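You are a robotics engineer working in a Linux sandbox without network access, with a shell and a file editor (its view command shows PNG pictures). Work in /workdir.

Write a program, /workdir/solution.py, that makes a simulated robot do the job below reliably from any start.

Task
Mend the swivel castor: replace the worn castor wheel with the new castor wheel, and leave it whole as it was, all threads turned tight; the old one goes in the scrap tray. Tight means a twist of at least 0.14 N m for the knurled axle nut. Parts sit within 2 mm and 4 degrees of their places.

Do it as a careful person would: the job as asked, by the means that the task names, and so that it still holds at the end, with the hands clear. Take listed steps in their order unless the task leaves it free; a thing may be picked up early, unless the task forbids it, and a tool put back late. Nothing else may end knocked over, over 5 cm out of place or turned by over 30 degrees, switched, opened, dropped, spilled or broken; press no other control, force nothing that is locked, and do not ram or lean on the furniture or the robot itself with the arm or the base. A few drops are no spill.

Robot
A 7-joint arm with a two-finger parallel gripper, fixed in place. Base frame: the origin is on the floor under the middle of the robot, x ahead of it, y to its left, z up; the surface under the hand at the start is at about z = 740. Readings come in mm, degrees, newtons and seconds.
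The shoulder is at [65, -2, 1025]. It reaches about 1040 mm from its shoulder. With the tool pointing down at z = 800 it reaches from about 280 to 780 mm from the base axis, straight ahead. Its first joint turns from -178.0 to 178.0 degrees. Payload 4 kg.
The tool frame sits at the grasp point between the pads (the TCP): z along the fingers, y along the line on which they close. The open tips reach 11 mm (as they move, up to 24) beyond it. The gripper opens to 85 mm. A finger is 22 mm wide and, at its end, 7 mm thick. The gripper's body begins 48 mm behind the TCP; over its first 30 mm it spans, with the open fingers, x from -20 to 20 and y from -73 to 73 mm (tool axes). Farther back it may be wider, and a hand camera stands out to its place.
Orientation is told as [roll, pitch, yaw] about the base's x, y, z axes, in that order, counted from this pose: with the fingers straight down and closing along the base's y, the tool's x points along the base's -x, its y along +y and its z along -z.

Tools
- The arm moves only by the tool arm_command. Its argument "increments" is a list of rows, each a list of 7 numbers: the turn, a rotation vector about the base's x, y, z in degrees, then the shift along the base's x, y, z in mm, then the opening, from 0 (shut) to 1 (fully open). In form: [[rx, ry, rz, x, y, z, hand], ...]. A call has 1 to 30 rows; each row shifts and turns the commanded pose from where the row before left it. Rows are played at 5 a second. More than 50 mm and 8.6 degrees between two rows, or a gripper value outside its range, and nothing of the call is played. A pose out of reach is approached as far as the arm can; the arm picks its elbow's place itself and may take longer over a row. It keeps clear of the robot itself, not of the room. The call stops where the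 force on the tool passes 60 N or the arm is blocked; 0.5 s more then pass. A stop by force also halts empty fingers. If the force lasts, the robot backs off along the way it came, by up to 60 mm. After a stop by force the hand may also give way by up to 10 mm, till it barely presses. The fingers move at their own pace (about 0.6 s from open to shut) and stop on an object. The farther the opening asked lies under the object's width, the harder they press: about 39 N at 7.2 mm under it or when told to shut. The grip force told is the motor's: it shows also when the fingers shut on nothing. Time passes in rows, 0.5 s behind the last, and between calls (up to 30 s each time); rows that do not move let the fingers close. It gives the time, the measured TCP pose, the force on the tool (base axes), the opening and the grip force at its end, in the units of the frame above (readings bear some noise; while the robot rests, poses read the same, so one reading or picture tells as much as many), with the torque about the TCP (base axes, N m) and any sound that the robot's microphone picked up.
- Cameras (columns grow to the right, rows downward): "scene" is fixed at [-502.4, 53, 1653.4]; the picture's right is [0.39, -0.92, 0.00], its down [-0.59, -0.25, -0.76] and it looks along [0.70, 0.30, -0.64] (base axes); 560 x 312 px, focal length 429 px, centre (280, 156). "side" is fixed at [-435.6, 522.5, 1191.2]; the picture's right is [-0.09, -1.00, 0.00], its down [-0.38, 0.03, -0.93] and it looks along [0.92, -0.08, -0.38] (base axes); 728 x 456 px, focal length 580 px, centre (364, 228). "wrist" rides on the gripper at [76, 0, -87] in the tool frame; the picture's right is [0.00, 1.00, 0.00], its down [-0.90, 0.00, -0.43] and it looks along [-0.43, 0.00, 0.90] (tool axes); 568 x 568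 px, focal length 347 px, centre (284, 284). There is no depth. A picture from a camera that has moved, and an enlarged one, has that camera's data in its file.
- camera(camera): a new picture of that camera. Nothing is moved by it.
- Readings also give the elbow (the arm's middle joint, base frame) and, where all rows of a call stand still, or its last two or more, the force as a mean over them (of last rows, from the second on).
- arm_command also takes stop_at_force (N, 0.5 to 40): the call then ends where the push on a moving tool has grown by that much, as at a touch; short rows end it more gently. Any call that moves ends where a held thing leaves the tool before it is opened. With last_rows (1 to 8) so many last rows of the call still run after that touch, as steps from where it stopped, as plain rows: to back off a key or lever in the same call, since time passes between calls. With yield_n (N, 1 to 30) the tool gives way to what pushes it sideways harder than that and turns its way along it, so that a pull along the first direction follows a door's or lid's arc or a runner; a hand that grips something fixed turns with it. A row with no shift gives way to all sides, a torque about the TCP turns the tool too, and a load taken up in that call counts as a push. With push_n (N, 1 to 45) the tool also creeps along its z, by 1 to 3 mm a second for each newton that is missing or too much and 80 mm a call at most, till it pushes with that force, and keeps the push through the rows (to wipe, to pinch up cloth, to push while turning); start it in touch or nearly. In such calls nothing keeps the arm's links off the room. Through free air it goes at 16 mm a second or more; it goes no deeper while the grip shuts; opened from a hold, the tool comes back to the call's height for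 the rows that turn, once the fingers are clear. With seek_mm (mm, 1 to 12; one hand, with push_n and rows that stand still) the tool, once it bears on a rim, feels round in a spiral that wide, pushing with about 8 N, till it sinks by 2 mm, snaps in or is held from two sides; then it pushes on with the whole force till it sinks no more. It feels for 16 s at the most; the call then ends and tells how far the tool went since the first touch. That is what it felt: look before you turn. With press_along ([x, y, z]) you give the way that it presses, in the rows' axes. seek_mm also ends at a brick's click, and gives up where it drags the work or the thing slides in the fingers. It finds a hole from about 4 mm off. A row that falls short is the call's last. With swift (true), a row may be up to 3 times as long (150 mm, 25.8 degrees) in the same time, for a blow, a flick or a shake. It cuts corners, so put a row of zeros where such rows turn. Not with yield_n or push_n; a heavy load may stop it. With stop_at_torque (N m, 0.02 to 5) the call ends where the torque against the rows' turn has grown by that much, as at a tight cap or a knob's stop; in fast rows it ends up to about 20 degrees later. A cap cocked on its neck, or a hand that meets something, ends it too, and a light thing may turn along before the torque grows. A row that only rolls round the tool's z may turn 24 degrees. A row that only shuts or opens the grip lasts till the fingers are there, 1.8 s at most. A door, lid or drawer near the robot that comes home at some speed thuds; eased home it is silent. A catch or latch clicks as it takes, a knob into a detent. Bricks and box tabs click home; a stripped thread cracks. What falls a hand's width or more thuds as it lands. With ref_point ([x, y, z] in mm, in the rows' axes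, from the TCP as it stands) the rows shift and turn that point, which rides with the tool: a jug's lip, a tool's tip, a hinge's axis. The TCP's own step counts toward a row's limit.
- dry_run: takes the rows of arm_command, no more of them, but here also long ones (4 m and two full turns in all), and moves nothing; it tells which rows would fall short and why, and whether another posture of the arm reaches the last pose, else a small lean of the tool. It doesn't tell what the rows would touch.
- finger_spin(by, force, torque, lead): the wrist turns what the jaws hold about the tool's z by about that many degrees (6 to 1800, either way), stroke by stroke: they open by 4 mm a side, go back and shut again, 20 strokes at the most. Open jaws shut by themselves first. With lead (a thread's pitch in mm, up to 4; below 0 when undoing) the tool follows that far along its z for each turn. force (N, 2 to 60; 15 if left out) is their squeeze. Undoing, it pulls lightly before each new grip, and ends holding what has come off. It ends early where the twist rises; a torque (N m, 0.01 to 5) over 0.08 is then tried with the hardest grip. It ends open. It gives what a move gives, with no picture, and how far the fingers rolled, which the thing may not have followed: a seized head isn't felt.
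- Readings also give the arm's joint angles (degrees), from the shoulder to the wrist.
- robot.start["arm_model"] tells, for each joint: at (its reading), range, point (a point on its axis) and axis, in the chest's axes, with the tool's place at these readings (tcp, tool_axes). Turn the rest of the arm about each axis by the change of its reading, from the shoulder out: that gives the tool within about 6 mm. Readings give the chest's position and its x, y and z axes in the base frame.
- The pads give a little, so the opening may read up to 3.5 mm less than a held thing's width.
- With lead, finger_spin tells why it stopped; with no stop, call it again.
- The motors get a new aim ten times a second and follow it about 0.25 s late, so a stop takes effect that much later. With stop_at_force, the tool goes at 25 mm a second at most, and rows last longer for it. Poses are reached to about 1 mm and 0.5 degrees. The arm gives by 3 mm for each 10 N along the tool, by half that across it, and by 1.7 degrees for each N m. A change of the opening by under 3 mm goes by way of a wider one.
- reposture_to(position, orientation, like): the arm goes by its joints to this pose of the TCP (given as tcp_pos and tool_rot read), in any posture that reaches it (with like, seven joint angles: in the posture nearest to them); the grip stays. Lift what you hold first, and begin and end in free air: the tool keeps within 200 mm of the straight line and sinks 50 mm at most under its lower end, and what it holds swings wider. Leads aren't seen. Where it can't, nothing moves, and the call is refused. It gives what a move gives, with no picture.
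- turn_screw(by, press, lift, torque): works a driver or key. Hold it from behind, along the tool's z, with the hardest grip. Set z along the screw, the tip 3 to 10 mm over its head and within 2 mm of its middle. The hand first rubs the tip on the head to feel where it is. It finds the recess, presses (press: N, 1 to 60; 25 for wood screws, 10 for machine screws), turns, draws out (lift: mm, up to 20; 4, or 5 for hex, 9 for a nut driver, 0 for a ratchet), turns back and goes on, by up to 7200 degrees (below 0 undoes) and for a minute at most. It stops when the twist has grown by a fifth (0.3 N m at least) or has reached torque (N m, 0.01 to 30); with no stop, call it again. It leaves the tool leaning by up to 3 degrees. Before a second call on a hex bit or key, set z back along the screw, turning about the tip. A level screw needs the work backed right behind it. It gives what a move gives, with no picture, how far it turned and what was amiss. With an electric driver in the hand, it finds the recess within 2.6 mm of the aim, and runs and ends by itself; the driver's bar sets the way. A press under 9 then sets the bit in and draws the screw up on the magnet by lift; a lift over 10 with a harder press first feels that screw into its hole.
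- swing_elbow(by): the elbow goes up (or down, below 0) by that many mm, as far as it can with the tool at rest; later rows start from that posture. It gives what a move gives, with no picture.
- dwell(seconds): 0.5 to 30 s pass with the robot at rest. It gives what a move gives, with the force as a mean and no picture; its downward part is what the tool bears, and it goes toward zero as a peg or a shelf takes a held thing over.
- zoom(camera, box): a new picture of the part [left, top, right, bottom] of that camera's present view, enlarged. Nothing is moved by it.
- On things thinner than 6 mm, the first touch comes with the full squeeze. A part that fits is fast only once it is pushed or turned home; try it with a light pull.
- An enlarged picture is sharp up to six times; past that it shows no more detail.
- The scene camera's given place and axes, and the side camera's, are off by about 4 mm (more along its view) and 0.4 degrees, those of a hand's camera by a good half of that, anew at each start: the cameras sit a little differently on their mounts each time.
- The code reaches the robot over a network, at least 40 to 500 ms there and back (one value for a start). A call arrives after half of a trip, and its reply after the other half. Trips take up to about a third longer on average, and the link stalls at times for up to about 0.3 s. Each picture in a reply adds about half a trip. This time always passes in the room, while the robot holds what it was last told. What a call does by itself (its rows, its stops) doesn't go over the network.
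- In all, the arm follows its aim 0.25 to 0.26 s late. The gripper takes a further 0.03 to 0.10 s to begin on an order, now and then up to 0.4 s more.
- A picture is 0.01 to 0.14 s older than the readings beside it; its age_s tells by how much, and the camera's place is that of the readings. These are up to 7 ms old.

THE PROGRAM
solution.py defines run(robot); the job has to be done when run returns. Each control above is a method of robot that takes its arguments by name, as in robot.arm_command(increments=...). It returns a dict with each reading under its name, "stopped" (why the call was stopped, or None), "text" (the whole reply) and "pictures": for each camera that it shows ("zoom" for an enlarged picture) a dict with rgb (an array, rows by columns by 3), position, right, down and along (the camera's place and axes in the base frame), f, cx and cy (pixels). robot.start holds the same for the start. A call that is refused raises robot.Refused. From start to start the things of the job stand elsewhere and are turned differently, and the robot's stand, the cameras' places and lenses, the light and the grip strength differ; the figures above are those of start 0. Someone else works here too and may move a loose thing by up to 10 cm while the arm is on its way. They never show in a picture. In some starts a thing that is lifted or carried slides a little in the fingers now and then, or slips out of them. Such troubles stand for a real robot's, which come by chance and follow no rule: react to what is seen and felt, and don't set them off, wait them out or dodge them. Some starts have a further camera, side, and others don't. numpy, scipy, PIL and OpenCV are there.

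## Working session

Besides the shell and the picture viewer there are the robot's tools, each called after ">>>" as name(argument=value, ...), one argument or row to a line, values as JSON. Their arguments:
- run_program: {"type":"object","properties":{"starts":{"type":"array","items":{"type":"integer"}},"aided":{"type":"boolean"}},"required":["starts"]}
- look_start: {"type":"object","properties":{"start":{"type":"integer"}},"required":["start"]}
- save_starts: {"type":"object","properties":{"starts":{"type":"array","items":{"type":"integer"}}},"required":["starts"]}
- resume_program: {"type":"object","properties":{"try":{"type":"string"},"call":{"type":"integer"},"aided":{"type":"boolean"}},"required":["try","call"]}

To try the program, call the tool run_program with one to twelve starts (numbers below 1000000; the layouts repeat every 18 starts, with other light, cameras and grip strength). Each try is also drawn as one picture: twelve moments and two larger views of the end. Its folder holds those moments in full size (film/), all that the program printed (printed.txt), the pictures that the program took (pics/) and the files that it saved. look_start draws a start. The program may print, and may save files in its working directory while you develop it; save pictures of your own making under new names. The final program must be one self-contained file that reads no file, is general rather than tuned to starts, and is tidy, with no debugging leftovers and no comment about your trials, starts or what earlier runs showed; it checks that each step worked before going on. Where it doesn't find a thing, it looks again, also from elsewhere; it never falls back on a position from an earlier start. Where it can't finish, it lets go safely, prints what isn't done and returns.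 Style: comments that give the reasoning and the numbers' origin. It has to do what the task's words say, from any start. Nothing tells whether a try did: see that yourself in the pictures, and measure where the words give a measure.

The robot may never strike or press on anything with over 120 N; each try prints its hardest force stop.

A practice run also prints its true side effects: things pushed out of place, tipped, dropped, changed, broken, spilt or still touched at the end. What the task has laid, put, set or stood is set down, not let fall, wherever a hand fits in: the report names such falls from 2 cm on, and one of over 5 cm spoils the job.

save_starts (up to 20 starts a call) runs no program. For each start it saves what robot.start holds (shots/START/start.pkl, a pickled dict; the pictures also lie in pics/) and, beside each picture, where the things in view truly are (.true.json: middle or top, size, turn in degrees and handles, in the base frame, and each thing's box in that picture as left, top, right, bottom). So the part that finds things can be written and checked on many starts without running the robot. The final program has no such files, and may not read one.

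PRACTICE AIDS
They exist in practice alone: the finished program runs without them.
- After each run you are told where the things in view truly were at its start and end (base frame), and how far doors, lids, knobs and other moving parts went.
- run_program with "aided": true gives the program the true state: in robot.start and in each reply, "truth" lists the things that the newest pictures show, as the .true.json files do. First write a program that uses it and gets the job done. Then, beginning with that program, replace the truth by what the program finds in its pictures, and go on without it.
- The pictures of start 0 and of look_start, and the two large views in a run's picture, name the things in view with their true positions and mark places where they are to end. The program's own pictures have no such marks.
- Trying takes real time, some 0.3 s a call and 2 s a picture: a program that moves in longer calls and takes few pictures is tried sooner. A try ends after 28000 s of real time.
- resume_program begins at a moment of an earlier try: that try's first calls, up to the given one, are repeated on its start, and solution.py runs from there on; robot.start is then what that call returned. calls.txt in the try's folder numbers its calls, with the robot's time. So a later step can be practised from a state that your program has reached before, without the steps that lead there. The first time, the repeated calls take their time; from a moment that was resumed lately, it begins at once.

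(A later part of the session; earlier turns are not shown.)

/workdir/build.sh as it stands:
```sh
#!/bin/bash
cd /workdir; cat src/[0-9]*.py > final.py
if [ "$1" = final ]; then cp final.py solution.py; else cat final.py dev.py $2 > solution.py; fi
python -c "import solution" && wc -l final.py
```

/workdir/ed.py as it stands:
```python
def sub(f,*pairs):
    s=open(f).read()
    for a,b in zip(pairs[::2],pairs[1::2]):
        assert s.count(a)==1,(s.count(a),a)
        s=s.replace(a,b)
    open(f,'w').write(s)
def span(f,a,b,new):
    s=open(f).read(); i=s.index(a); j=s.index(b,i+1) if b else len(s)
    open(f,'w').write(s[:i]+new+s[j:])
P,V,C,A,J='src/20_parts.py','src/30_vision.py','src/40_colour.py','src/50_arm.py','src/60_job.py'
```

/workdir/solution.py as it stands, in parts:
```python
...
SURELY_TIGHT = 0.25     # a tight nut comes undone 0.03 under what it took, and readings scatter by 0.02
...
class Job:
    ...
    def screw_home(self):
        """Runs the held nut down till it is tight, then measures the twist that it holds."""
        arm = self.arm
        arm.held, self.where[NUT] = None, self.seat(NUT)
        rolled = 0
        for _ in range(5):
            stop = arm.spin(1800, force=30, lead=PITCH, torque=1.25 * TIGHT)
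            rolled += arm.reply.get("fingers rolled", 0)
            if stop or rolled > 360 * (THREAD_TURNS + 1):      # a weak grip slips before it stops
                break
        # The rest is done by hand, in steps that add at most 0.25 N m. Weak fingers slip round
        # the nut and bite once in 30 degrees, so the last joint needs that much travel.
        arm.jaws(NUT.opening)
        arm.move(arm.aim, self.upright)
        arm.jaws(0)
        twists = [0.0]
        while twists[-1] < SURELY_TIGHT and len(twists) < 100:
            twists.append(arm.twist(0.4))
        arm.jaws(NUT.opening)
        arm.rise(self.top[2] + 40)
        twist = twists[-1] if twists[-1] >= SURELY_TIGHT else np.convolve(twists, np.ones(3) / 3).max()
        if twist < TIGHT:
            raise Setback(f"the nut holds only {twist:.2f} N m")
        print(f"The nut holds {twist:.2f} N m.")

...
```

```bash
cd /workdir && cat src/30_vision.py src/40_colour.py
```

```text
# ---------------------------------------------------------------------------- pictures

EDGE_BINS = 8           # edge directions that are told apart
CELL = 2.0              # mm per cell of a plan
TINT_SLACK = 0.15       # what light and camera leave of an error in a tint


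def tint_error(tints, tint):
    """How far tints are from the given one, which glare may pale and shade may deepen by 30 %.
    Strong tints vary more than greys do, so their errors count less."""
    tint = np.array(tint)
    depth = np.clip(tints @ tint / (tint @ tint), 0.7, 1.3)
    return np.linalg.norm(tints - depth[..., None] * tint, axis=-1) / (1 + length(tint))


class View:
    """A picture and the camera that took it."""

    def __init__(self, picture):
        self.rgb = np.asarray(picture["rgb"], np.uint8)
        self.f = float(picture["f"])
        self.centre = np.array([picture["cx"], picture["cy"]], float)
        self.place = np.array(picture["position"], float)
        self.axes = np.array([picture["right"], picture["down"], picture["along"]], float).T
        self.clear = np.ones(self.rgb.shape[:2], np.uint8)      # 0 where the hand is in the way
        self.cast = np.zeros(2)
        self._slopes = self._gaps = None

    def project(self, points):
        local = (points - self.place) @ self.axes
        return self.centre + self.f * local[..., :2] / np.maximum(local[..., 2:], 1.0)

    def scale(self, point):
        """Pixels per mm at that point."""
        return self.f / max((point - self.place) @ self.axes[:, 2], 1.0)

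    def pixels(self, uv):
        """Rows and columns of picture points, and which of them can be seen."""
        height, width = self.clear.shape
        u, v = np.rint(uv[..., 0]).astype(int), np.rint(uv[..., 1]).astype(int)
        col, row = np.clip(u, 2, width - 3), np.clip(v, 2, height - 3)
        return row, col, (u == col) & (v == row) & (self.clear[row, col] > 0)

    def hide(self, points):
        """Marks the convex body with these corners as being in the way."""
        cv2.fillConvexPoly(self.clear, cv2.convexHull(self.project(points).astype(np.int32)), 0)

    def tints(self, points):
        """The tints that show at these points, and which of the points can be seen."""
        row, col, seen = self.pixels(self.project(points))
        tone = np.log(cv2.GaussianBlur(self.rgb.astype(np.float32), (0, 0), 0.8)[row, col] + 8)
        return tone[..., :2] - tone[..., 1:] - self.cast, seen

    def slopes(self):
        """Gradients of log colour (an edge in shade counts like one in light), and the least
        slope that stands out from the grain."""
        if self._slopes is None:
            tone = cv2.GaussianBlur(np.log(self.rgb.astype(np.float32) + 25), (0, 0), 1.2)
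            gx, gy = cv2.Sobel(tone, -1, 1, 0) / 8, cv2.Sobel(tone, -1, 0, 1) / 8
            grain = np.percentile(np.sqrt((gx ** 2 + gy ** 2).sum(-1)), 35)
            self._slopes = gx, gy, max(0.010, 3 * float(grain))
        return self._slopes

    def gaps(self):
        """For each direction, every pixel's distance to the next edge of about that direction."""
        if self._gaps is None:
            gx, gy, least = self.slopes()
            edges = cv2.Canny((gx * 1e4).astype(np.int16), (gy * 1e4).astype(np.int16),
                              least * 6e3, least * 1e4, L2gradient=True) > 0
            across = np.arctan2(2 * (gx * gy).sum(-1), (gx ** 2 - gy ** 2).sum(-1)) / 2
            self._gaps = np.empty((EDGE_BINS,) + edges.shape, np.float32)
            for k in range(EDGE_BINS):
                alike = np.abs(np.sin(across - k * math.pi / EDGE_BINS)) < 0.4
                others = ~(edges & alike & (self.clear > 0))
                self._gaps[k] = cv2.distanceTransform(others.astype(np.uint8), cv2.DIST_L2, 3)
        return self._gaps

    def snap(self, uv, normal, reach):
        """Moves points along their normals to a strong, near edge; tells which found one."""
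        gx, gy, least = self.slopes()
        steps = np.arange(-reach - 0.5, reach + 0.75, 0.5)
        grid = (uv[:, None] + steps[:, None] * normal[:, None]).astype(np.float32)
        gx, gy = (cv2.remap(g, grid, None, cv2.INTER_LINEAR) for g in (gx, gy))
        nx, ny = normal[:, None, :1], normal[:, None, 1:]
        slope = np.linalg.norm(gx * nx + gy * ny, axis=-1)
        askew = np.linalg.norm(gx * ny - gy * nx, axis=-1)[:, 1:-1]
        mid = slope[:, 1:-1]
        peak = (mid >= slope[:, :-2]) & (mid > slope[:, 2:]) & (mid > least) & (askew < 0.5 * mid)
        merit = peak * np.sqrt(mid) * np.exp(-0.5 * (steps[1:-1] / (0.6 * reach)) ** 2)
        each, best = np.arange(len(uv)), merit.argmax(1)
        a, b, c = (slope[each, best + k] for k in range(3))
        shift = steps[best + 1] + 0.25 * (a - c) / np.minimum(a - 2 * b + c, -1e-9)
        found = (merit[each, best] > 0) & self.pixels(uv)[2]
        return uv + np.where(found, shift, 0)[:, None] * normal, found


class WristView(View):
    """A wrist picture. Its camera is placed from the tool's pose and the mount's measured
    error, because the place given with the picture is a few mm off."""

    def __init__(self, picture, tcp, tool, opening, mount):
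        super().__init__(picture)
        self.tcp, self.tool, self.stated_f = tcp, tool, self.f
        self.remount(mount)
        for block in hand_blocks(opening):
            if block[..., 2].min() > WRIST_PLACE[2]:
                self.hide(tcp + block.reshape(-1, 3) @ tool.T)

    def remount(self, mount):
        """mount: the camera's shift (mm) and turn (degrees) from its stated place, in tool axes,
        and the error of its focal length (per cent)."""
        self.f = self.stated_f * (1 + mount[6] / 100)
        self.place = self.tcp + self.tool @ (WRIST_PLACE + mount[:3])
        self.axes = self.tool @ rotation(mount[3:6]) @ WRIST_AXES


# ---------------------------------------------------------------------------- poses from edges

def edge_points(edges, step):
    """Rows of (radius, depth, rounding, bearing, straight?), every `step` degrees along the edges."""
    return np.array([(radius, depth, rounding, math.radians(bearing), False)
                     for radius, depth, rounding, (first, last) in edges
                     for bearing in np.arange(step / 2 - 180, 180, step)
                     if first <= abs(bearing) <= last])


def outline(view, points, top, axis):
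    """Where edge points show in the picture, and their normals there, for one pose or many."""
    radius, depth, rounding, bearing, straight = (column[:, None] for column in points.T)
    top, axis = top[..., None, :], axis[..., None, :]
    aside = unit(np.cross(axis, view.place - top))
    near = np.cross(aside, axis)
    along = np.cos(bearing) * aside - np.sin(bearing) * near
    spot = top + (radius - rounding) * (np.cos(bearing) * near + np.sin(bearing) * aside) - depth * axis
    # A rounded edge shows where the line of sight grazes it.
    spot = spot + rounding * unit(np.cross(along, view.place - spot))
    uv = view.project(spot)
    run = unit(view.project(spot + 0.1 * np.where(straight, axis, along)) - uv)
    return uv, np.stack([-run[..., 1], run[..., 0]], -1)


def misses(view, points, tops, axes, slack):
    """For each pose and point: 0 if it lies on an edge of the picture, 1 if none is within `slack`
    pixels, 0.5 if it can't be seen; and whether it can be seen."""
    uv, normal = outline(view, points, tops, axes)
    row, col, seen = view.pixels(uv)
    direction = np.rint(np.arctan2(normal[..., 1], normal[..., 0]) * EDGE_BINS / math.pi)
    gap = view.gaps()[direction.astype(int) % EDGE_BINS, row, col]
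    return np.where(seen, np.minimum(gap / slack, 1), 0.5), seen


def misfit(view, points, tops, axes, slack):
    return misses(view, points, tops, axes, slack)[0].mean(-1)


def polish(view, edges, pose, freedoms):
    """Least squares on sub-pixel edges. Of x, y, z and two tilts, the first `freedoms` may change."""
    points = edge_points(edges, 4)
    sideways = np.linalg.svd(pose.axis[None])[2][1:]

    def posed(x):
        x = np.pad(x, (0, 5 - freedoms))
        return pose.top + x[:3], unit(pose.axis + np.radians(x[3:]) @ sideways)

    def errors(x):
        return ((outline(view, points, *posed(x))[0] - target) * normal).sum(1)[found]

    x, scale = np.zeros(freedoms), view.scale(pose.top)
    for reach in (0.6, 0.4, 0.3):
        uv, normal = outline(view, points, *posed(x))
        target, found = view.snap(uv, normal, max(2.0, reach * scale))
        if found.sum() < 20:
            return Pose(pose.top, pose.axis)
        x = least_squares(errors, x, loss="cauchy", f_scale=0.7).x
    hits = np.sum(np.abs(errors(x)) < max(0.9, 0.15 * scale))
    return Pose(*posed(x), hits / max(view.pixels(uv)[2].sum(), 0.5 * len(points)))


def fit(view, edges, guess, shift, rise=0.0, lean=0.0):
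    """The pose that best explains the picture's edges: up to `shift` mm beside the guess, `rise`
    mm along the line of sight and `lean` degrees off its axis. Random poses are scored and
    the best ones bred in ever finer steps, since concentric edges give many false optima."""
    rng = np.random.default_rng(0)
    points, scale, level = edge_points(edges, 15), view.scale(guess.top), not (rise or lean)
    sight = unit(view.place - guess.top)

    def vary(tops, axes, copies, shift, rise, lean):
        count = (len(tops), copies)
        move = rng.uniform(-1, 1, count + (3,)) * [shift, shift, 0]
        move += rng.uniform(-rise, rise, count + (1,)) * sight
        tip = rng.uniform(-1, 1, count + (3,)) * math.tan(math.radians(lean))
        move[:, 0] = tip[:, 0] = 0                  # the parent stays in the race
        return tops[:, None] + move, unit(axes[:, None] + np.cross(tip, axes[:, None]))

    size = points[:, 0].max()
    slack = max(1.2, shift / 10) if level else max(2.0, size / 10)
    tops, axes = (a[0] for a in vary(guess.top[None], guess.axis[None],
                                     1500 if level else 4000, shift, rise, lean))
    cost = misfit(view, points, tops, axes, slack * scale)
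    for keep in (12, 6, 3) if level else (40, 28, 18, 12, 8, 6, 5):
        best = np.argsort(cost)[:keep]
        # Steps in depth and lean that move the outline about as far as the sideways steps do.
        step = 0.6 * slack
        tops, axes = vary(tops[best], axes[best], 40, step, min(rise, step * view.f / scale / size),
                          min(lean, math.degrees(1.5 * step / size)))
        cost = misfit(view, points, tops, axes, max(slack * scale, 2.0))
        each, best = np.arange(keep), cost.argmin(1)
        tops, axes, cost = tops[each, best], axes[each, best], cost[each, best]
        slack *= 0.55 if level else 0.72
    freedoms = 5 if lean else 3 if rise else 2
    poses = [polish(view, edges, Pose(tops[k], axes[k]), freedoms) for k in np.argsort(cost)[:3]]
    return max(poses, key=lambda pose: pose.support)


@lru_cache
def both_sides(part):
    """Edge points of the part as seen from above and from below, each with its straight flanks."""
    radius, top, foot = max(ring[1:] for ring in part.body)
    depths = np.linspace(top, foot, 4 + round(6 * (foot - top) / radius))[2:-2]
    return [np.vstack([edge_points(edges, 15)]
                      + [(radius, depth, 0, side * math.pi / 2, True) for depth in flank for side in (-1, 1)])
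            for edges, flank in ((part.edges, depths), (part.underside or part.edges, part.height - depths))]


def evidence(views, part, middles, axes, slack):
    """For each pose, how many of the part's edge points the views bear out, and how many they should."""
    hits, due = np.zeros((2, len(axes)))
    for view, (sign, points) in product(views, zip((1, -1), both_sides(part))):
        facing = sign * (unit(view.place - middles) * axes).sum(1)
        these = facing > 0
        normals = sign * axes[these]
        miss, seen = misses(view, points, middles[these] + part.height / 2 * normals, normals,
                            max(slack * view.scale(middles[0]), 2.5))
        # The inner circles of a face fade out as it turns edge-on.
        fade = np.clip(4 * facing[these, None] - 0.5, 0, 1)
        weight = np.where(points[:, 0] < 0.85 * part.radius, fade, 1)
        hits[these] += (weight * seen * (1 - miss ** 2)).sum(1)
        due[these] += (weight * np.where(seen, 1, 0.3)).sum(1)      # else poses out of sight would win
    return hits, due + 10               # a few points may fit by chance


def fit_fallen(views, part, places, ground, seat):
    """The part's pose, whichever way up it lies, with its middle near one of the places. It can't
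    be below the ground nor, on the axle, below its seat. Upright, overturned, rolling and leaning
    poses are bred apart, since the coarse scores of such different outlines can't be compared."""
    rng = np.random.default_rng(0)

    def score(middles, axes, slack):
        hits, due = np.hstack([evidence(views, part, middles[k:k + 500], axes[k:k + 500], slack)
                               for k in range(0, len(axes), 500)])          # in lots, to spare memory
        on_axle = np.linalg.norm((middles - seat.top)[:, :2], axis=1) < 15
        lowest = np.where(on_axle, seat.middle(part)[2], ground + stature(part, axes))
        return hits / due * (middles[:, 2] > lowest - 3 - slack * ~on_axle)

    anyhow = unit(rng.normal(size=(round(600 * part.radius), 3)))
    winners = []
    for axes in (np.tile(UP, (2500, 1)), np.tile(-UP, (2500, 1)), unit(anyhow[:6000] * [1, 1, 0]), anyhow):
        slack = max(3.0, part.radius / 6)
        middles = rng.choice(places, len(axes))
        middles[:, 2] = np.maximum(middles[:, 2], ground + stature(part, axes))
        merit = score(middles, axes, slack)
        for keep in (60, 40, 25, 16, 10, 6, 4, 3, 3, 3):
            best, step = np.argsort(-merit)[:keep], rng.uniform(-0.6, 0.6, (2, keep, 30, 3)) * slack
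            step[:, :, 0] = 0                       # the parent stays in the race
            middles = middles[best, None] + step[0] * [1, 1, 2]
            axes = unit(axes[best, None] + step[1] * 1.5 / part.radius)
            merit = score(middles.reshape(-1, 3), axes.reshape(-1, 3), max(slack, 0.8)).reshape(keep, -1)
            each, best = np.arange(keep), merit.argmax(1)
            middles, axes, merit = middles[each, best], axes[each, best], merit[each, best]
            slack *= 0.72
        winners.append((middles[merit.argmax()], axes[merit.argmax()]))
    middles, axes = np.array(winners).swapaxes(0, 1)
    hits, due = evidence(views, part, middles, axes, 0.8)
    best = np.argmax(hits - 0.5 * due)              # of two poses that fit, the one that explains more
    axis = -axes[best] if axes[best, 2] < 0 and not part.underside else axes[best]
    return Pose(middles[best] + part.height / 2 * axis, axis, hits[best] / due[best])


# ---------------------------------------------------------------------------- places from colour

def disc(radius):
    span = np.arange(-int(radius), int(radius) + 1)
    return (np.hypot(*np.meshgrid(span, span)) <= radius).astype(np.float32)


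def sums(values, kernel):
    return cv2.filter2D(values.astype(np.float32), -1, kernel, borderType=cv2.BORDER_CONSTANT)


def plan(centre, half):
    """A level square grid of points; a picture sampled at them is a view from straight above."""
    span = np.arange(-half, half + 1, CELL)
    return centre + np.dstack([*np.meshgrid(span, span), np.zeros((len(span), len(span)))])


def colour_cast(views, centre):
    """A camera's error of tint. Round the castor, wood is what shows most."""
    samples = [view.tints(plan(centre, 160)) for view in views]
    tints = np.vstack([tints[seen] + view.cast for view, (tints, seen) in zip(views, samples)])
    wood = np.median(tints, 0)
    for _ in range(3):
        wood = np.median(tints[np.linalg.norm(tints - wood, axis=1) < TINT_SLACK], 0)
    return wood - WOOD


def coloured(view, part, pose):
    """Whether the part's tint shows where its face would be."""
    tints, seen = view.tints(pose.ring(part.face))
    return seen.any() and tint_error(np.median(tints[seen], 0), part.tint) < 1.5 * TINT_SLACK


def brownness(views, wheel):
    """Log red/blue along the middle of a wheel's tyre."""
    samples = [view.tints(wheel.ring(44, 3)) for view in views]
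    return np.median([tint.sum() for tints, seen in samples for tint in tints[seen]] or 0)


def bare_wood(views, points):
    """Which points of a plan show wood from any side; from the others it may be hidden or in glare."""
    samples = [view.tints(points) for view in views]
    bare = np.any([seen & (tint_error(tints, WOOD) < TINT_SLACK / 2) for tints, seen in samples], axis=0)
    return cv2.medianBlur(bare.astype(np.uint8), 5) > 0         # scratches aren't things


def peaks(score, points, spacing, least, count):
    """The points of the highest separate maxima, best first."""
    found = []
    while len(found) < count and score.max() > least:
        found.append(points[np.unravel_index(score.argmax(), score.shape)])
        score = np.where(np.linalg.norm(points - found[-1], axis=-1) < spacing, least, score)
    return found


def blobs(view, tint, radius, points, allowed=True):
    """The points of a plan that show a patch of that tint and radius."""
    tints, seen = view.tints(points)
    off = tint_error(tints, tint)
    mine = seen & (off < TINT_SLACK) & (off < tint_error(tints, WOOD))
    inner, outer = disc(radius / CELL), disc((radius + 12) / CELL)
    inside = sums(mine, inner)
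    around = (sums(mine, outer) - inside) / (outer.sum() - inner.sum())
    return peaks(allowed * (inside / inner.sum() - around), points, 1.5 * radius, 0.08, 3)


def find_tray(views, centre, half):
    """The middle of the square that covers most yellow. Other colours count only a little against
    it, since glare can bleach the tray's whole floor; its walls alone fill over a tenth."""
    points, votes = plan(centre, half), 0
    for view in views:
        tints, seen = view.tints(points)
        off = tint_error(tints, YELLOW)
        votes = votes + seen * np.where((off < TINT_SLACK) & (off < tint_error(tints, WOOD)), 1, -1)
    x, y = plan(np.zeros(3), 108)[..., :2].T           # 108 mm holds the half diagonal
    squares = [np.maximum(abs(x * math.cos(a) + y * math.sin(a)), abs(y * math.cos(a) - x * math.sin(a)))
               < TRAY_SIDE / 2 for a in np.radians(np.arange(0, 90, 5))]
    score = np.max([sums(np.clip(votes, -0.15, 1), square / square.sum()) for square in squares], axis=0)
    found = peaks(score, points, TRAY_SIDE, 0.1, 1)
    return found[0] if found else None


def clearance(free):
    """Each plan cell's distance to the next cell that isn't free."""
    return cv2.distanceTransform(np.pad(free, 1).astype(np.uint8), cv2.DIST_L2, 5)[1:-1, 1:-1] * CELL
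```

>>> run_program(
  starts=[2000,3000,3001,3002,3003,3004,3005,3006,3007,3008,3009,3010],
  aided=false,
)

```text
start 2000: the program ran to its end; ended at 1695 s after 761 calls; force stops 0; side effects: none; picture: runs/048_start2000/film.png
truly, at the start (base frame, mm): new castor wheel middle [412.0, -47.0, 754.0], turned -79.0 degrees; thread guard middle [530.0, 0.0, 803.0], turned -90.0 degrees; hub cap middle [530.0, 0.0, 817.0], turned -90.0 degrees; worn castor wheel middle [530.0, 0.0, 783.0], turned -90.0 degrees; castor scrap top [570.0, -201.0, 744.0], turned -97.0 degrees; scrap tray middle [570.0, -201.0, 756.0], turned -97.0 degrees
truly, at the end (base frame, mm): new castor wheel middle [530.0, 0.0, 783.0], turned -79.0 degrees; thread guard middle [530.0, 1.0, 803.0], turned -90.0 degrees; hub cap middle [530.0, 0.0, 817.0], turned -90.0 degrees; worn castor wheel middle [570.0, -196.0, 758.0], turned -90.0 degrees; castor scrap top [570.0, -201.0, 744.0], turned -97.0 degrees; scrap tray middle [570.0, -201.0, 756.0], turned -97.0 degrees; castor leaflet middle [814.0, -18.0, 873.0], turned -88.0 degrees; purple gift box middle [530.0, 355.0, 757.0], turned -90.0 degrees
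the axle nut has left the fingers.
the bearing has left the fingers.
the bearing stops 4 mm over its seat.
The nut holds 0.21 N m.
DONE
calls 761 clock 1694.9 grip 21.8

start 3000: the program ran to its end; ended at 911 s after 412 calls; force stops 0; side effects: none; picture: runs/048_start3000/film.png
truly, at the start (base frame, mm): new castor wheel middle [642.0, 100.0, 754.0], turned 166.0 degrees; thread guard middle [680.0, -50.0, 803.0], turned -90.0 degrees; hub cap middle [680.0, -50.0, 817.0], turned -90.0 degrees; worn castor wheel middle [680.0, -50.0, 783.0], turned -90.0 degrees; castor scrap top [649.0, -251.0, 744.0], turned -100.0 degrees; scrap tray middle [649.0, -251.0, 756.0], turned -100.0 degrees
truly, at the end (base frame, mm): new castor wheel middle [679.0, -50.0, 783.0], turned 166.0 degrees; thread guard middle [680.0, -50.0, 803.0], turned -90.0 degrees; hub cap middle [680.0, -50.0, 817.0], turned -89.0 degrees; worn castor wheel middle [650.0, -245.0, 758.0], turned -90.0 degrees; castor scrap top [649.0, -251.0, 744.0], turned -100.0 degrees; scrap tray middle [649.0, -251.0, 756.0], turned -100.0 degrees; castor leaflet middle [984.0, -31.0, 873.0], turned -89.0 degrees; purple gift box middle [680.0, 305.0, 757.0], turned -90.0 degrees
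The nut holds 0.25 N m.
DONE
calls 412 clock 911.1 grip 30.3

start 3001: the program ran to its end; ended at 905 s after 384 calls; force stops 0; side effects: none; picture: runs/048_start3001/film.png
truly, at the start (base frame, mm): new castor wheel middle [612.0, 202.0, 754.0], turned -72.0 degrees; thread guard middle [630.0, 50.0, 803.0], turned -90.0 degrees; hub cap middle [630.0, 50.0, 817.0], turned -90.0 degrees; worn castor wheel middle [630.0, 50.0, 783.0], turned -90.0 degrees; castor scrap top [727.0, -164.0, 744.0], turned -73.0 degrees
truly, at the end (base frame, mm): new castor wheel middle [630.0, 50.0, 783.0], turned -71.0 degrees; thread guard middle [630.0, 51.0, 803.0], turned -90.0 degrees; hub cap middle [630.0, 50.0, 817.0], turned -91.0 degrees; worn castor wheel middle [724.0, -155.0, 758.0], turned -89.0 degrees; castor scrap top [728.0, -164.0, 744.0], turned -73.0 degrees; scrap tray middle [728.0, -164.0, 756.0], turned -73.0 degrees; castor leaflet middle [943.0, 80.0, 873.0], turned -92.0 degrees; purple gift box middle [630.0, 405.0, 757.0], turned -90.0 degrees
The nut holds 0.27 N m.
DONE
calls 384 clock 904.6 grip 25.4

start 3002: the program ran to its end; ended at 889 s after 378 calls; force stops 0; side effects: none; picture: runs/048_start3002/film.png
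truly, at the start (base frame, mm): new castor wheel middle [643.0, 105.0, 754.0], turned 49.0 degrees; thread guard middle [630.0, -50.0, 803.0], turned -90.0 degrees; hub cap middle [630.0, -50.0, 817.0], turned -90.0 degrees; worn castor wheel middle [630.0, -50.0, 783.0], turned -90.0 degrees; castor scrap top [682.0, -250.0, 744.0], turned -65.0 degrees
truly, at the end (base frame, mm): new castor wheel middle [630.0, -49.0, 783.0], turned 49.0 degrees; thread guard middle [630.0, -49.0, 803.0], turned -89.0 degrees; hub cap middle [630.0, -50.0, 817.0], turned -89.0 degrees; worn castor wheel middle [681.0, -243.0, 758.0], turned -90.0 degrees; castor scrap top [682.0, -250.0, 744.0], turned -65.0 degrees; scrap tray middle [682.0, -250.0, 756.0], turned -65.0 degrees; castor leaflet middle [926.0, -16.0, 873.0], turned -88.0 degrees; purple gift box middle [630.0, 305.0, 757.0], turned -90.0 degrees
The nut holds 0.28 N m.
DONE
calls 378 clock 888.9 grip 34.8

start 3003: the program ran to its end; ended at 874 s after 390 calls; force stops 0; side effects: none; picture: runs/048_start3003/film.png
truly, at the start (base frame, mm): new castor wheel middle [589.0, 210.0, 754.0], turned 6.0 degrees; thread guard middle [630.0, 50.0, 803.0], turned -90.0 degrees; hub cap middle [630.0, 50.0, 817.0], turned -90.0 degrees; worn castor wheel middle [630.0, 50.0, 783.0], turned -90.0 degrees; castor scrap top [692.0, -189.0, 744.0], turned -93.0 degrees
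truly, at the end (base frame, mm): new castor wheel middle [630.0, 50.0, 783.0], turned 6.0 degrees; thread guard middle [630.0, 50.0, 803.0], turned -90.0 degrees; hub cap middle [630.0, 50.0, 817.0], turned -90.0 degrees; worn castor wheel middle [692.0, -182.0, 758.0], turned -90.0 degrees; castor scrap top [693.0, -189.0, 744.0], turned -93.0 degrees; castor leaflet middle [877.0, 156.0, 873.0], turned -87.0 degrees; scrap tray middle [693.0, -189.0, 756.0], turned -93.0 degrees; purple gift box middle [630.0, 405.0, 757.0], turned -90.0 degrees
The nut holds 0.26 N m.
DONE
calls 390 clock 874.4 grip 42.5

start 3004: the program ran to its end; ended at 962 s after 380 calls; force stops 0; side effects: none; picture: runs/048_start3004/film.png
truly, at the start (base frame, mm): new castor wheel middle [551.0, 188.0, 754.0], turned 110.0 degrees; thread guard middle [580.0, 50.0, 803.0], turned -90.0 degrees; hub cap middle [580.0, 50.0, 817.0], turned -90.0 degrees; worn castor wheel middle [580.0, 50.0, 783.0], turned -90.0 degrees; castor scrap top [609.0, -152.0, 744.0], turned -111.0 degrees; purple gift box middle [580.0, 405.0, 757.0], turned -90.0 degrees; scrap tray middle [609.0, -152.0, 756.0], turned -111.0 degrees
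truly, at the end (base frame, mm): new castor wheel middle [580.0, 50.0, 783.0], turned 111.0 degrees; thread guard middle [580.0, 50.0, 803.0], turned -90.0 degrees; hub cap middle [580.0, 50.0, 817.0], turned -91.0 degrees; worn castor wheel middle [611.0, -148.0, 758.0], turned -90.0 degrees; castor scrap top [609.0, -152.0, 744.0], turned -111.0 degrees; scrap tray middle [609.0, -152.0, 756.0], turned -111.0 degrees; castor leaflet middle [859.0, 156.0, 873.0], turned -84.0 degrees; purple gift box middle [580.0, 405.0, 757.0], turned -90.0 degrees
The nut holds 0.25 N m.
DONE
calls 380 clock 961.7 grip 35.8

start 3005: the program ran to its end; ended at 1108 s after 474 calls; force stops 0; side effects: none; picture: runs/048_start3005/film.png
truly, at the start (base frame, mm): new castor wheel middle [520.0, 66.0, 754.0], turned -115.0 degrees; thread guard middle [630.0, -50.0, 803.0], turned -90.0 degrees; hub cap middle [630.0, -50.0, 817.0], turned -90.0 degrees; worn castor wheel middle [630.0, -50.0, 783.0], turned -90.0 degrees; castor scrap top [610.0, -261.0, 744.0], turned -102.0 degrees; scrap tray middle [610.0, -261.0, 756.0], turned -102.0 degrees
truly, at the end (base frame, mm): new castor wheel middle [630.0, -50.0, 783.0], turned -115.0 degrees; thread guard middle [631.0, -50.0, 803.0], turned -76.0 degrees; hub cap middle [630.0, -50.0, 817.0], turned -90.0 degrees; worn castor wheel middle [612.0, -253.0, 758.0], turned -90.0 degrees; castor scrap top [610.0, -261.0, 744.0], turned -102.0 degrees; scrap tray middle [610.0, -261.0, 756.0], turned -102.0 degrees; castor leaflet middle [908.0, 4.0, 873.0], turned -89.0 degrees; purple gift box middle [630.0, 305.0, 757.0], turned -90.0 degrees
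the bearing has left the fingers.
The nut holds 0.28 N m.
DONE
calls 474 clock 1107.8 grip 30.3

start 3006: the program ran to its end; ended at 1047 s after 407 calls; force stops 0; side effects: none; picture: runs/048_start3006/film.png
truly, at the start (base frame, mm): new castor wheel middle [143.0, 557.0, 754.0], turned -125.0 degrees; thread guard middle [300.0, 480.0, 803.0], turned 0.0 degrees; hub cap middle [300.0, 480.0, 817.0], turned 0.0 degrees; worn castor wheel middle [300.0, 480.0, 783.0], turned 0.0 degrees; castor scrap top [507.0, 436.0, 744.0], turned 19.0 degrees; purple gift box middle [-55.0, 480.0, 757.0], turned 0.0 degrees; scrap tray middle [507.0, 436.0, 756.0], turned 19.0 degrees
truly, at the end (base frame, mm): new castor wheel middle [300.0, 479.0, 783.0], turned -125.0 degrees; thread guard middle [300.0, 480.0, 803.0], turned -1.0 degrees; hub cap middle [300.0, 480.0, 817.0], turned 0.0 degrees; worn castor wheel middle [502.0, 439.0, 758.0], turned 0.0 degrees; castor scrap top [507.0, 436.0, 744.0], turned 19.0 degrees; scrap tray middle [507.0, 436.0, 756.0], turned 19.0 degrees; castor leaflet middle [407.0, 777.0, 873.0], turned 2.0 degrees; purple gift box middle [-55.0, 480.0, 757.0], turned 0.0 degrees
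The nut holds 0.25 N m.
DONE
calls 407 clock 1046.7 grip 45.4

start 3007: the program ran to its end; ended at 876 s after 378 calls; force stops 0; side effects: none; picture: runs/048_start3007/film.png
truly, at the start (base frame, mm): new castor wheel middle [690.0, 96.0, 754.0], turned -31.0 degrees; thread guard middle [680.0, -50.0, 803.0], turned -90.0 degrees; hub cap middle [680.0, -50.0, 817.0], turned -90.0 degrees; worn castor wheel middle [680.0, -50.0, 783.0], turned -90.0 degrees; castor scrap top [723.0, -283.0, 744.0], turned -105.0 degrees
truly, at the end (base frame, mm): new castor wheel middle [679.0, -50.0, 783.0], turned -31.0 degrees; thread guard middle [680.0, -49.0, 803.0], turned -90.0 degrees; hub cap middle [680.0, -50.0, 817.0], turned -77.0 degrees; worn castor wheel middle [720.0, -279.0, 758.0], turned -90.0 degrees; castor scrap top [723.0, -284.0, 744.0], turned -105.0 degrees; scrap tray middle [723.0, -284.0, 756.0], turned -105.0 degrees; castor leaflet middle [973.0, 22.0, 873.0], turned -86.0 degrees; purple gift box middle [680.0, 305.0, 757.0], turned -90.0 degrees
The nut holds 0.26 N m.
DONE
calls 378 clock 876.5 grip 26.6

start 3008: the program ran to its end; ended at 886 s after 388 calls; force stops 0; side effects: none; picture: runs/048_start3008/film.png
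truly, at the start (base frame, mm): new castor wheel middle [412.0, -47.0, 754.0], turned -79.0 degrees; thread guard middle [530.0, 0.0, 803.0], turned -90.0 degrees; hub cap middle [530.0, 0.0, 817.0], turned -90.0 degrees; worn castor wheel middle [530.0, 0.0, 783.0], turned -90.0 degrees; castor scrap top [570.0, -201.0, 744.0], turned -97.0 degrees; scrap tray middle [570.0, -201.0, 756.0], turned -97.0 degrees; castor leaflet middle [814.0, -18.0, 873.0], turned -88.0 degrees
truly, at the end (base frame, mm): new castor wheel middle [530.0, 0.0, 783.0], turned -79.0 degrees; thread guard middle [530.0, 1.0, 803.0], turned -90.0 degrees; hub cap middle [530.0, 0.0, 817.0], turned -90.0 degrees; worn castor wheel middle [570.0, -196.0, 758.0], turned -90.0 degrees; castor scrap top [571.0, -201.0, 744.0], turned -97.0 degrees; scrap tray middle [571.0, -201.0, 756.0], turned -97.0 degrees; castor leaflet middle [814.0, -18.0, 873.0], turned -88.0 degrees; purple gift box middle [530.0, 355.0, 757.0], turned -90.0 degrees
The nut holds 0.25 N m.
DONE
calls 388 clock 885.5 grip 26.5

start 3009: the program ran to its end; ended at 895 s after 399 calls; force stops 0; side effects: none; picture: runs/048_start3009/film.png
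truly, at the start (base frame, mm): new castor wheel middle [665.0, 132.0, 754.0], turned 95.0 degrees; thread guard middle [730.0, 0.0, 803.0], turned -90.0 degrees; hub cap middle [730.0, 0.0, 817.0], turned -90.0 degrees; worn castor wheel middle [730.0, 0.0, 783.0], turned -90.0 degrees; castor scrap top [749.0, -172.0, 744.0], turned -97.0 degrees
truly, at the end (base frame, mm): new castor wheel middle [729.0, 0.0, 783.0], turned 95.0 degrees; thread guard middle [731.0, 0.0, 803.0], turned -90.0 degrees; hub cap middle [730.0, 0.0, 817.0], turned -90.0 degrees; worn castor wheel middle [748.0, -169.0, 758.0], turned -90.0 degrees; castor scrap top [749.0, -172.0, 744.0], turned -97.0 degrees; scrap tray middle [749.0, -172.0, 756.0], turned -97.0 degrees; castor leaflet middle [1032.0, 18.0, 873.0], turned -86.0 degrees; purple gift box middle [730.0, 355.0, 757.0], turned -90.0 degrees
The nut holds 0.25 N m.
DONE
calls 399 clock 895.2 grip 38.5

start 3010: the program ran to its end; ended at 1079 s after 468 calls; force stops 0; side effects: none; picture: runs/048_start3010/film.png
truly, at the start (base frame, mm): new castor wheel middle [476.0, 232.0, 754.0], turned -83.0 degrees; thread guard middle [580.0, 50.0, 803.0], turned -90.0 degrees; hub cap middle [580.0, 50.0, 817.0], turned -90.0 degrees; worn castor wheel middle [580.0, 50.0, 783.0], turned -90.0 degrees; castor scrap top [561.0, -136.0, 744.0], turned -94.0 degrees; scrap tray middle [561.0, -136.0, 756.0], turned -94.0 degrees
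truly, at the end (base frame, mm): new castor wheel middle [580.0, 51.0, 783.0], turned -98.0 degrees; thread guard middle [580.0, 51.0, 803.0], turned -90.0 degrees; hub cap middle [580.0, 50.0, 817.0], turned -91.0 degrees; worn castor wheel middle [562.0, -132.0, 758.0], turned -90.0 degrees; castor scrap top [561.0, -136.0, 744.0], turned -94.0 degrees; scrap tray middle [561.0, -136.0, 756.0], turned -94.0 degrees; castor leaflet middle [864.0, 106.0, 873.0], turned -89.0 degrees; purple gift box middle [580.0, 405.0, 757.0], turned -90.0 degrees
The nut holds 0.21 N m.
DONE
calls 468 clock 1079.0 grip 21.5
```

```bash
cd /workdir; for r in 2000 3010 3000 3003; do echo == $r; grep -c "twist<loosen" runs/048_start$r/log.txt; grep "undoes_freely" runs/048_start$r/log.txt | cut -c1-230; grep "twist<screw_home" runs/048_start$r/log.txt | sed -E 's/.* Tz ([-0-9.]+) .*/\1/' | tr '\n' ' '; echo; grep -E "^[0-9]+ spin" runs/048_start$r/log.txt | sed -E 's/\[.*E \[[^]]*\]//' | cut -c1-260; done; grep -h -i -o -E "'sound[^']*'" runs/048*/log.txt | sort | uniq -c
```

```text
== 2000
20
134 undoes_freely<loosen<unscrew<pick<take_off 230.1 [530.5, -0.2, 834.6] [0.2, -0.1, -40.2] F [-0.5, -0.4, -0.1] Tz -0.05 w 22.6 21.2 j7 112.6 E [ 315 -118] ['stopped in row 3: the torque grew by the amount asked; the commanded p
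160 undoes_freely<loosen<unscrew<pick<take_off 272.8 [530.0, -0.0, 833.8] [0.0, -0.2, -39.8] F [-1.1, -0.2, -0.1] Tz 0.16 w 22.3 20.8 j7 117.5 E [312 -96] ['stopped in row 2: the torque grew by the amount asked; the commanded pose
183 undoes_freely<loosen<unscrew<pick<take_off 311.5 [529.6, 0.5, 833.7] [0.1, -0.2, -38.2] F [-0.5, -0.2, -0.3] Tz 0.09 w 22.2 20.3 j7 119.3 E [310 -94] ['stopped in row 3: the torque grew by the amount asked; the commanded pose 
207 undoes_freely<loosen<unscrew<pick<take_off 353.3 [529.2, 0.1, 834.7] [-0.1, 0.0, -3.8] F [-0.3, -1.0, 2.9] Tz -0.02 w 22.4 21.0 j7 143.9 E [ 317 -138] 
0.18 0.19 0.13 0.16 0.16 0.13 0.12 0.11 0.12 0.16 0.13 0.15 0.11 0.13 0.08 0.08 0.12 0.1 0.08 0.09 0.04 0.06 0.08 0.08 0.09 0.11 0.07 0.1 0.03 0.09 0.1 0.05 0.02 0.01 0.07 0.07 0.04 0.01 0.03 0.02 0.01 0.01 0.04 -0.02 0.03 -0.01 -0.14 0.02 -0.03 -0.03 -0.01 0.0 0.02 0.04 0.03 0.05 0.08 0.05 0.08 0.11 0.1 0.11 0.1 0.13 0.13 0.13 0.12 0.16 0.21 0.22 0.19 0.18 0.18 0.14 0.16 0.15 0.16 0.12 0.12 0.12 0.14 0.15 0.12 0.1 0.15 0.15 0.15 0.13 0.12 0.12 0.13 0.11 0.08 0.09 0.1 0.09 0.11 0.07 0.11 
212 spin<unscrew<pick<take_off 433.5  ['fingers rolled: -840.0', 'strokes: 6']
213 spin<unscrew<pick<take_off 501.6  ['fingers rolled: -720.0', 'strokes: 5']
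214 spin<unscrew<pick<take_off 552.2  ['fingers rolled: -540.0', 'strokes: 4', 'stopped: it has come off its thread and is still held']
617 spin<screw_home<put_on 1367.6  ['fingers rolled: 1020.0', 'strokes: 6']
618 spin<screw_home<put_on 1439.4  ['fingers rolled: 900.0', 'strokes: 6']
619 spin<screw_home<put_on 1476.2  ['fingers rolled: 219.0', 'strokes: 4', 'stopped: the twist at the wrist rose to the torque asked for']
== 3010
5
135 undoes_freely<loosen<unscrew<pick<take_off 219.4 [579.4, 50.4, 834.2] [-0.1, 0.0, -1.4] F [-3.0, -0.9, 0.4] Tz -0.01 w 22.6 21.1 j7 144.4 E [ 358 -103] 
0.17 0.21 0.2 0.23 0.2 0.19 0.21 0.21 0.17 0.16 0.14 0.15 0.11 0.16 0.18 0.15 0.16 0.13 0.15 0.13 0.18 0.15 0.13 0.11 0.08 0.11 0.11 0.14 0.09 0.1 0.05 0.13 0.12 0.13 0.06 0.12 0.1 0.11 0.07 0.11 0.09 0.1 0.1 0.09 0.07 0.07 0.06 0.06 0.07 0.05 0.02 0.05 0.04 -0.01 0.02 0.01 0.04 -0.01 0.01 0.07 0.06 0.05 0.04 0.05 0.1 0.12 0.11 0.15 0.12 0.13 0.15 0.15 0.08 0.18 0.18 0.2 0.17 0.18 0.24 0.16 0.13 0.22 0.17 0.13 0.17 0.19 0.22 0.19 0.21 0.18 0.11 0.12 0.21 0.16 0.18 0.12 0.11 0.15 0.16 
139 spin<unscrew<pick<take_off 298.8  ['fingers rolled: -830.0', 'strokes: 6']
140 spin<unscrew<pick<take_off 367.6  ['fingers rolled: -720.0', 'strokes: 5']
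141 spin<unscrew<pick<take_off 417.6  ['fingers rolled: -540.0', 'strokes: 4', 'stopped: it has come off its thread and is still held']
325 spin<screw_home<put_on 767.6  ['fingers rolled: 1010.0', 'strokes: 6']
326 spin<screw_home<put_on 838.5  ['fingers rolled: 900.0', 'strokes: 6']
327 spin<screw_home<put_on 875.1  ['fingers rolled: 218.0', 'strokes: 4', 'stopped: the twist at the wrist rose to the torque asked for']
== 3000
5
140 undoes_freely<loosen<unscrew<pick<take_off 205.2 [679.8, -49.8, 834.5] [-0.2, -0.2, -11.5] F [-0.6, -1.4, 2.6] Tz -0.04 w 22.3 29.9 j7 152.7 E [ 395 -135] 
0.19 0.21 0.2 0.19 0.12 0.17 0.22 0.18 0.2 0.23 0.18 0.23 0.24 0.16 0.23 0.23 0.25 
146 spin<unscrew<pick<take_off 282.5  ['fingers rolled: -810.0', 'strokes: 6']
147 spin<unscrew<pick<take_off 351.0  ['fingers rolled: -720.0', 'strokes: 5']
148 spin<unscrew<pick<take_off 401.1  ['fingers rolled: -540.0', 'strokes: 4', 'stopped: it has come off its thread and is still held']
350 spin<screw_home<put_on 726.0  ['fingers rolled: 990.0', 'strokes: 6']
351 spin<screw_home<put_on 796.7  ['fingers rolled: 900.0', 'strokes: 6']
352 spin<screw_home<put_on 834.4  ['fingers rolled: 245.0', 'strokes: 4', 'stopped: the twist at the wrist rose to the torque asked for']
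== 3003
5
163 undoes_freely<loosen<unscrew<pick<take_off 215.1 [630.5, 50.2, 833.4] [0.1, 0.0, -2.2] F [0.3, -1.0, 0.2] Tz 0.02 w 22.7 42.2 j7 148.3 E [387 -98] 
0.21 0.2 0.26 
167 spin<unscrew<pick<take_off 290.6  ['fingers rolled: -820.0', 'strokes: 6']
168 spin<unscrew<pick<take_off 358.4  ['fingers rolled: -720.0', 'strokes: 5']
169 spin<unscrew<pick<take_off 408.6  ['fingers rolled: -540.0', 'strokes: 4', 'stopped: it has come off its thread and is still held']
347 spin<screw_home<put_on 713.0  ['fingers rolled: 1000.0', 'strokes: 6']
348 spin<screw_home<put_on 783.7  ['fingers rolled: 900.0', 'strokes: 6']
349 spin<screw_home<put_on 820.8  ['fingers rolled: 245.0', 'strokes: 4', 'stopped: the twist at the wrist rose to the torque asked for']
```

View /workdir/runs/048_start2000/film.png

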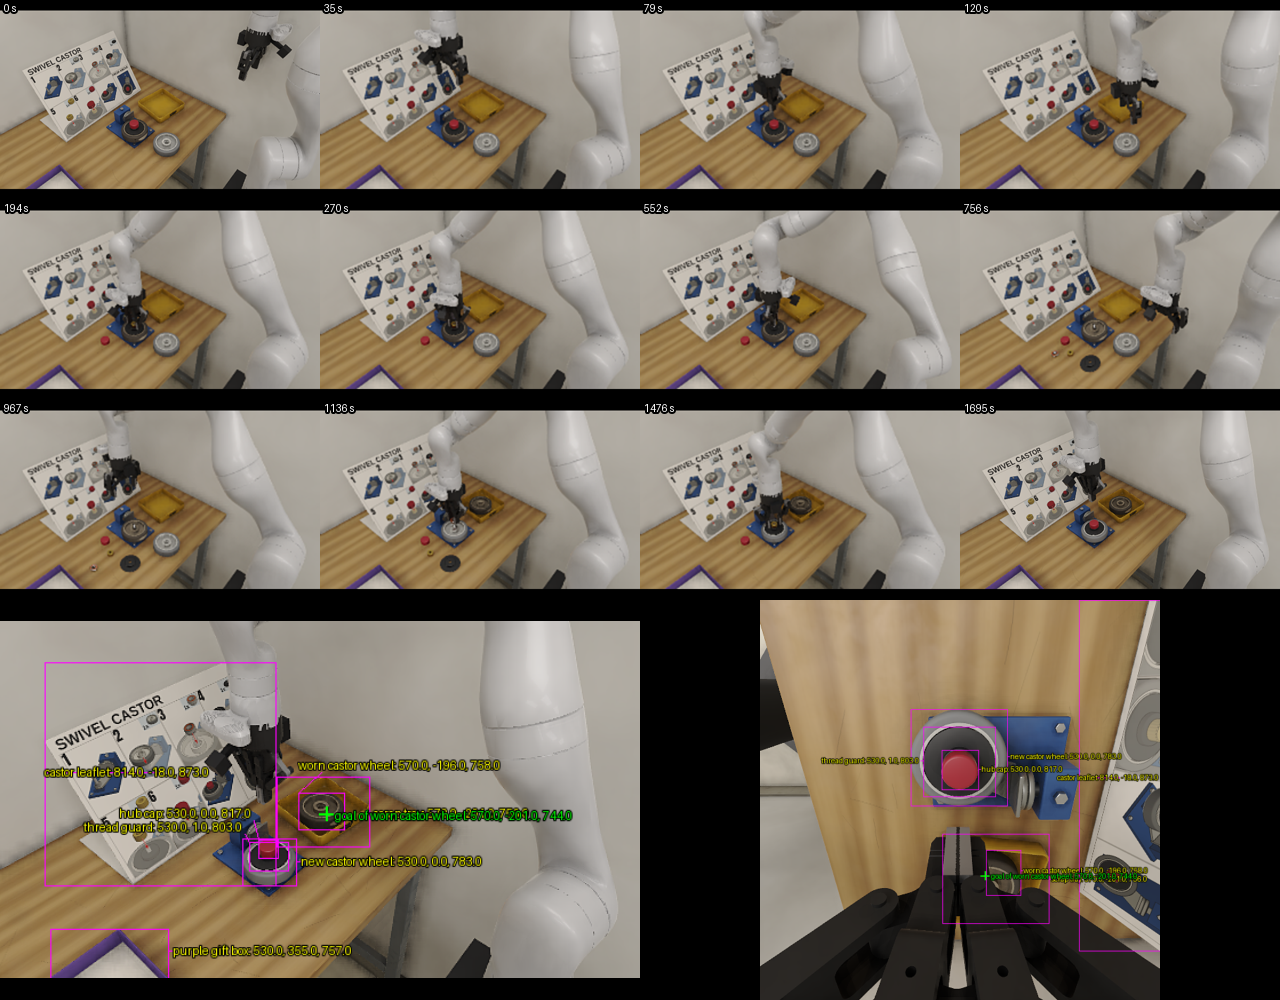

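```bash
cd /workdir && PYTHONPATH=. python - <<'E'
from ed import *
sub(J,'"""Runs the held nut down till it is tight, then measures the twist that it holds."""','"""Runs the held nut down till it is tight, and measures the twist that it takes."""')
sub(J,'f"the nut holds only {twist:.2f} N m"','f"the nut has taken only {twist:.2f} N m"')
sub(J,'f"The nut holds {twist:.2f} N m."','f"The nut is tightened with {twist:.2f} N m."')
sub(J,'''        twist = twists[-1] if twists[-1] >= SURELY_TIGHT else''','''        # Where the fingers slipped first, the mean of three readings keeps noise from passing for twist.
        twist = twists[-1] if twists[-1] >= SURELY_TIGHT else''')
E
./build.sh final; awk 'length>120' solution.py; grep -n -i -E "truth|open\(|pickle|json|debug|trial|todo|imwrite|sleep" solution.py; python -m pyflakes solution.py 2>&1 | head; grep -n -i -E "#.*(start|run)|\"\"\".*(start|run)" solution.py; cp -r src src_v7; md5sum solution.py
```

```text
1538 final.py
python3.13: No module named pyflakes
905:THREAD_TURNS = 6.3      # from the thread's start to the nut's seat
914:HOPELESS = 250.0        # the cost of a grip that is sure to run into something
972:        """The height of the cap's top, felt with shut fingers from `start` mm above. The aim lies
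1394:        # A nut that has dropped onto the thread's start catches there till it is turned in a little.
1408:        """Runs the held nut down till it is tight, and measures the twist that it takes."""
1469:        # The nut stops on the thread's start, 8 mm over its seat, and the cap on its snap ring.
9a3342e2c7103626262d3a1048a7dbd8  solution.py
```

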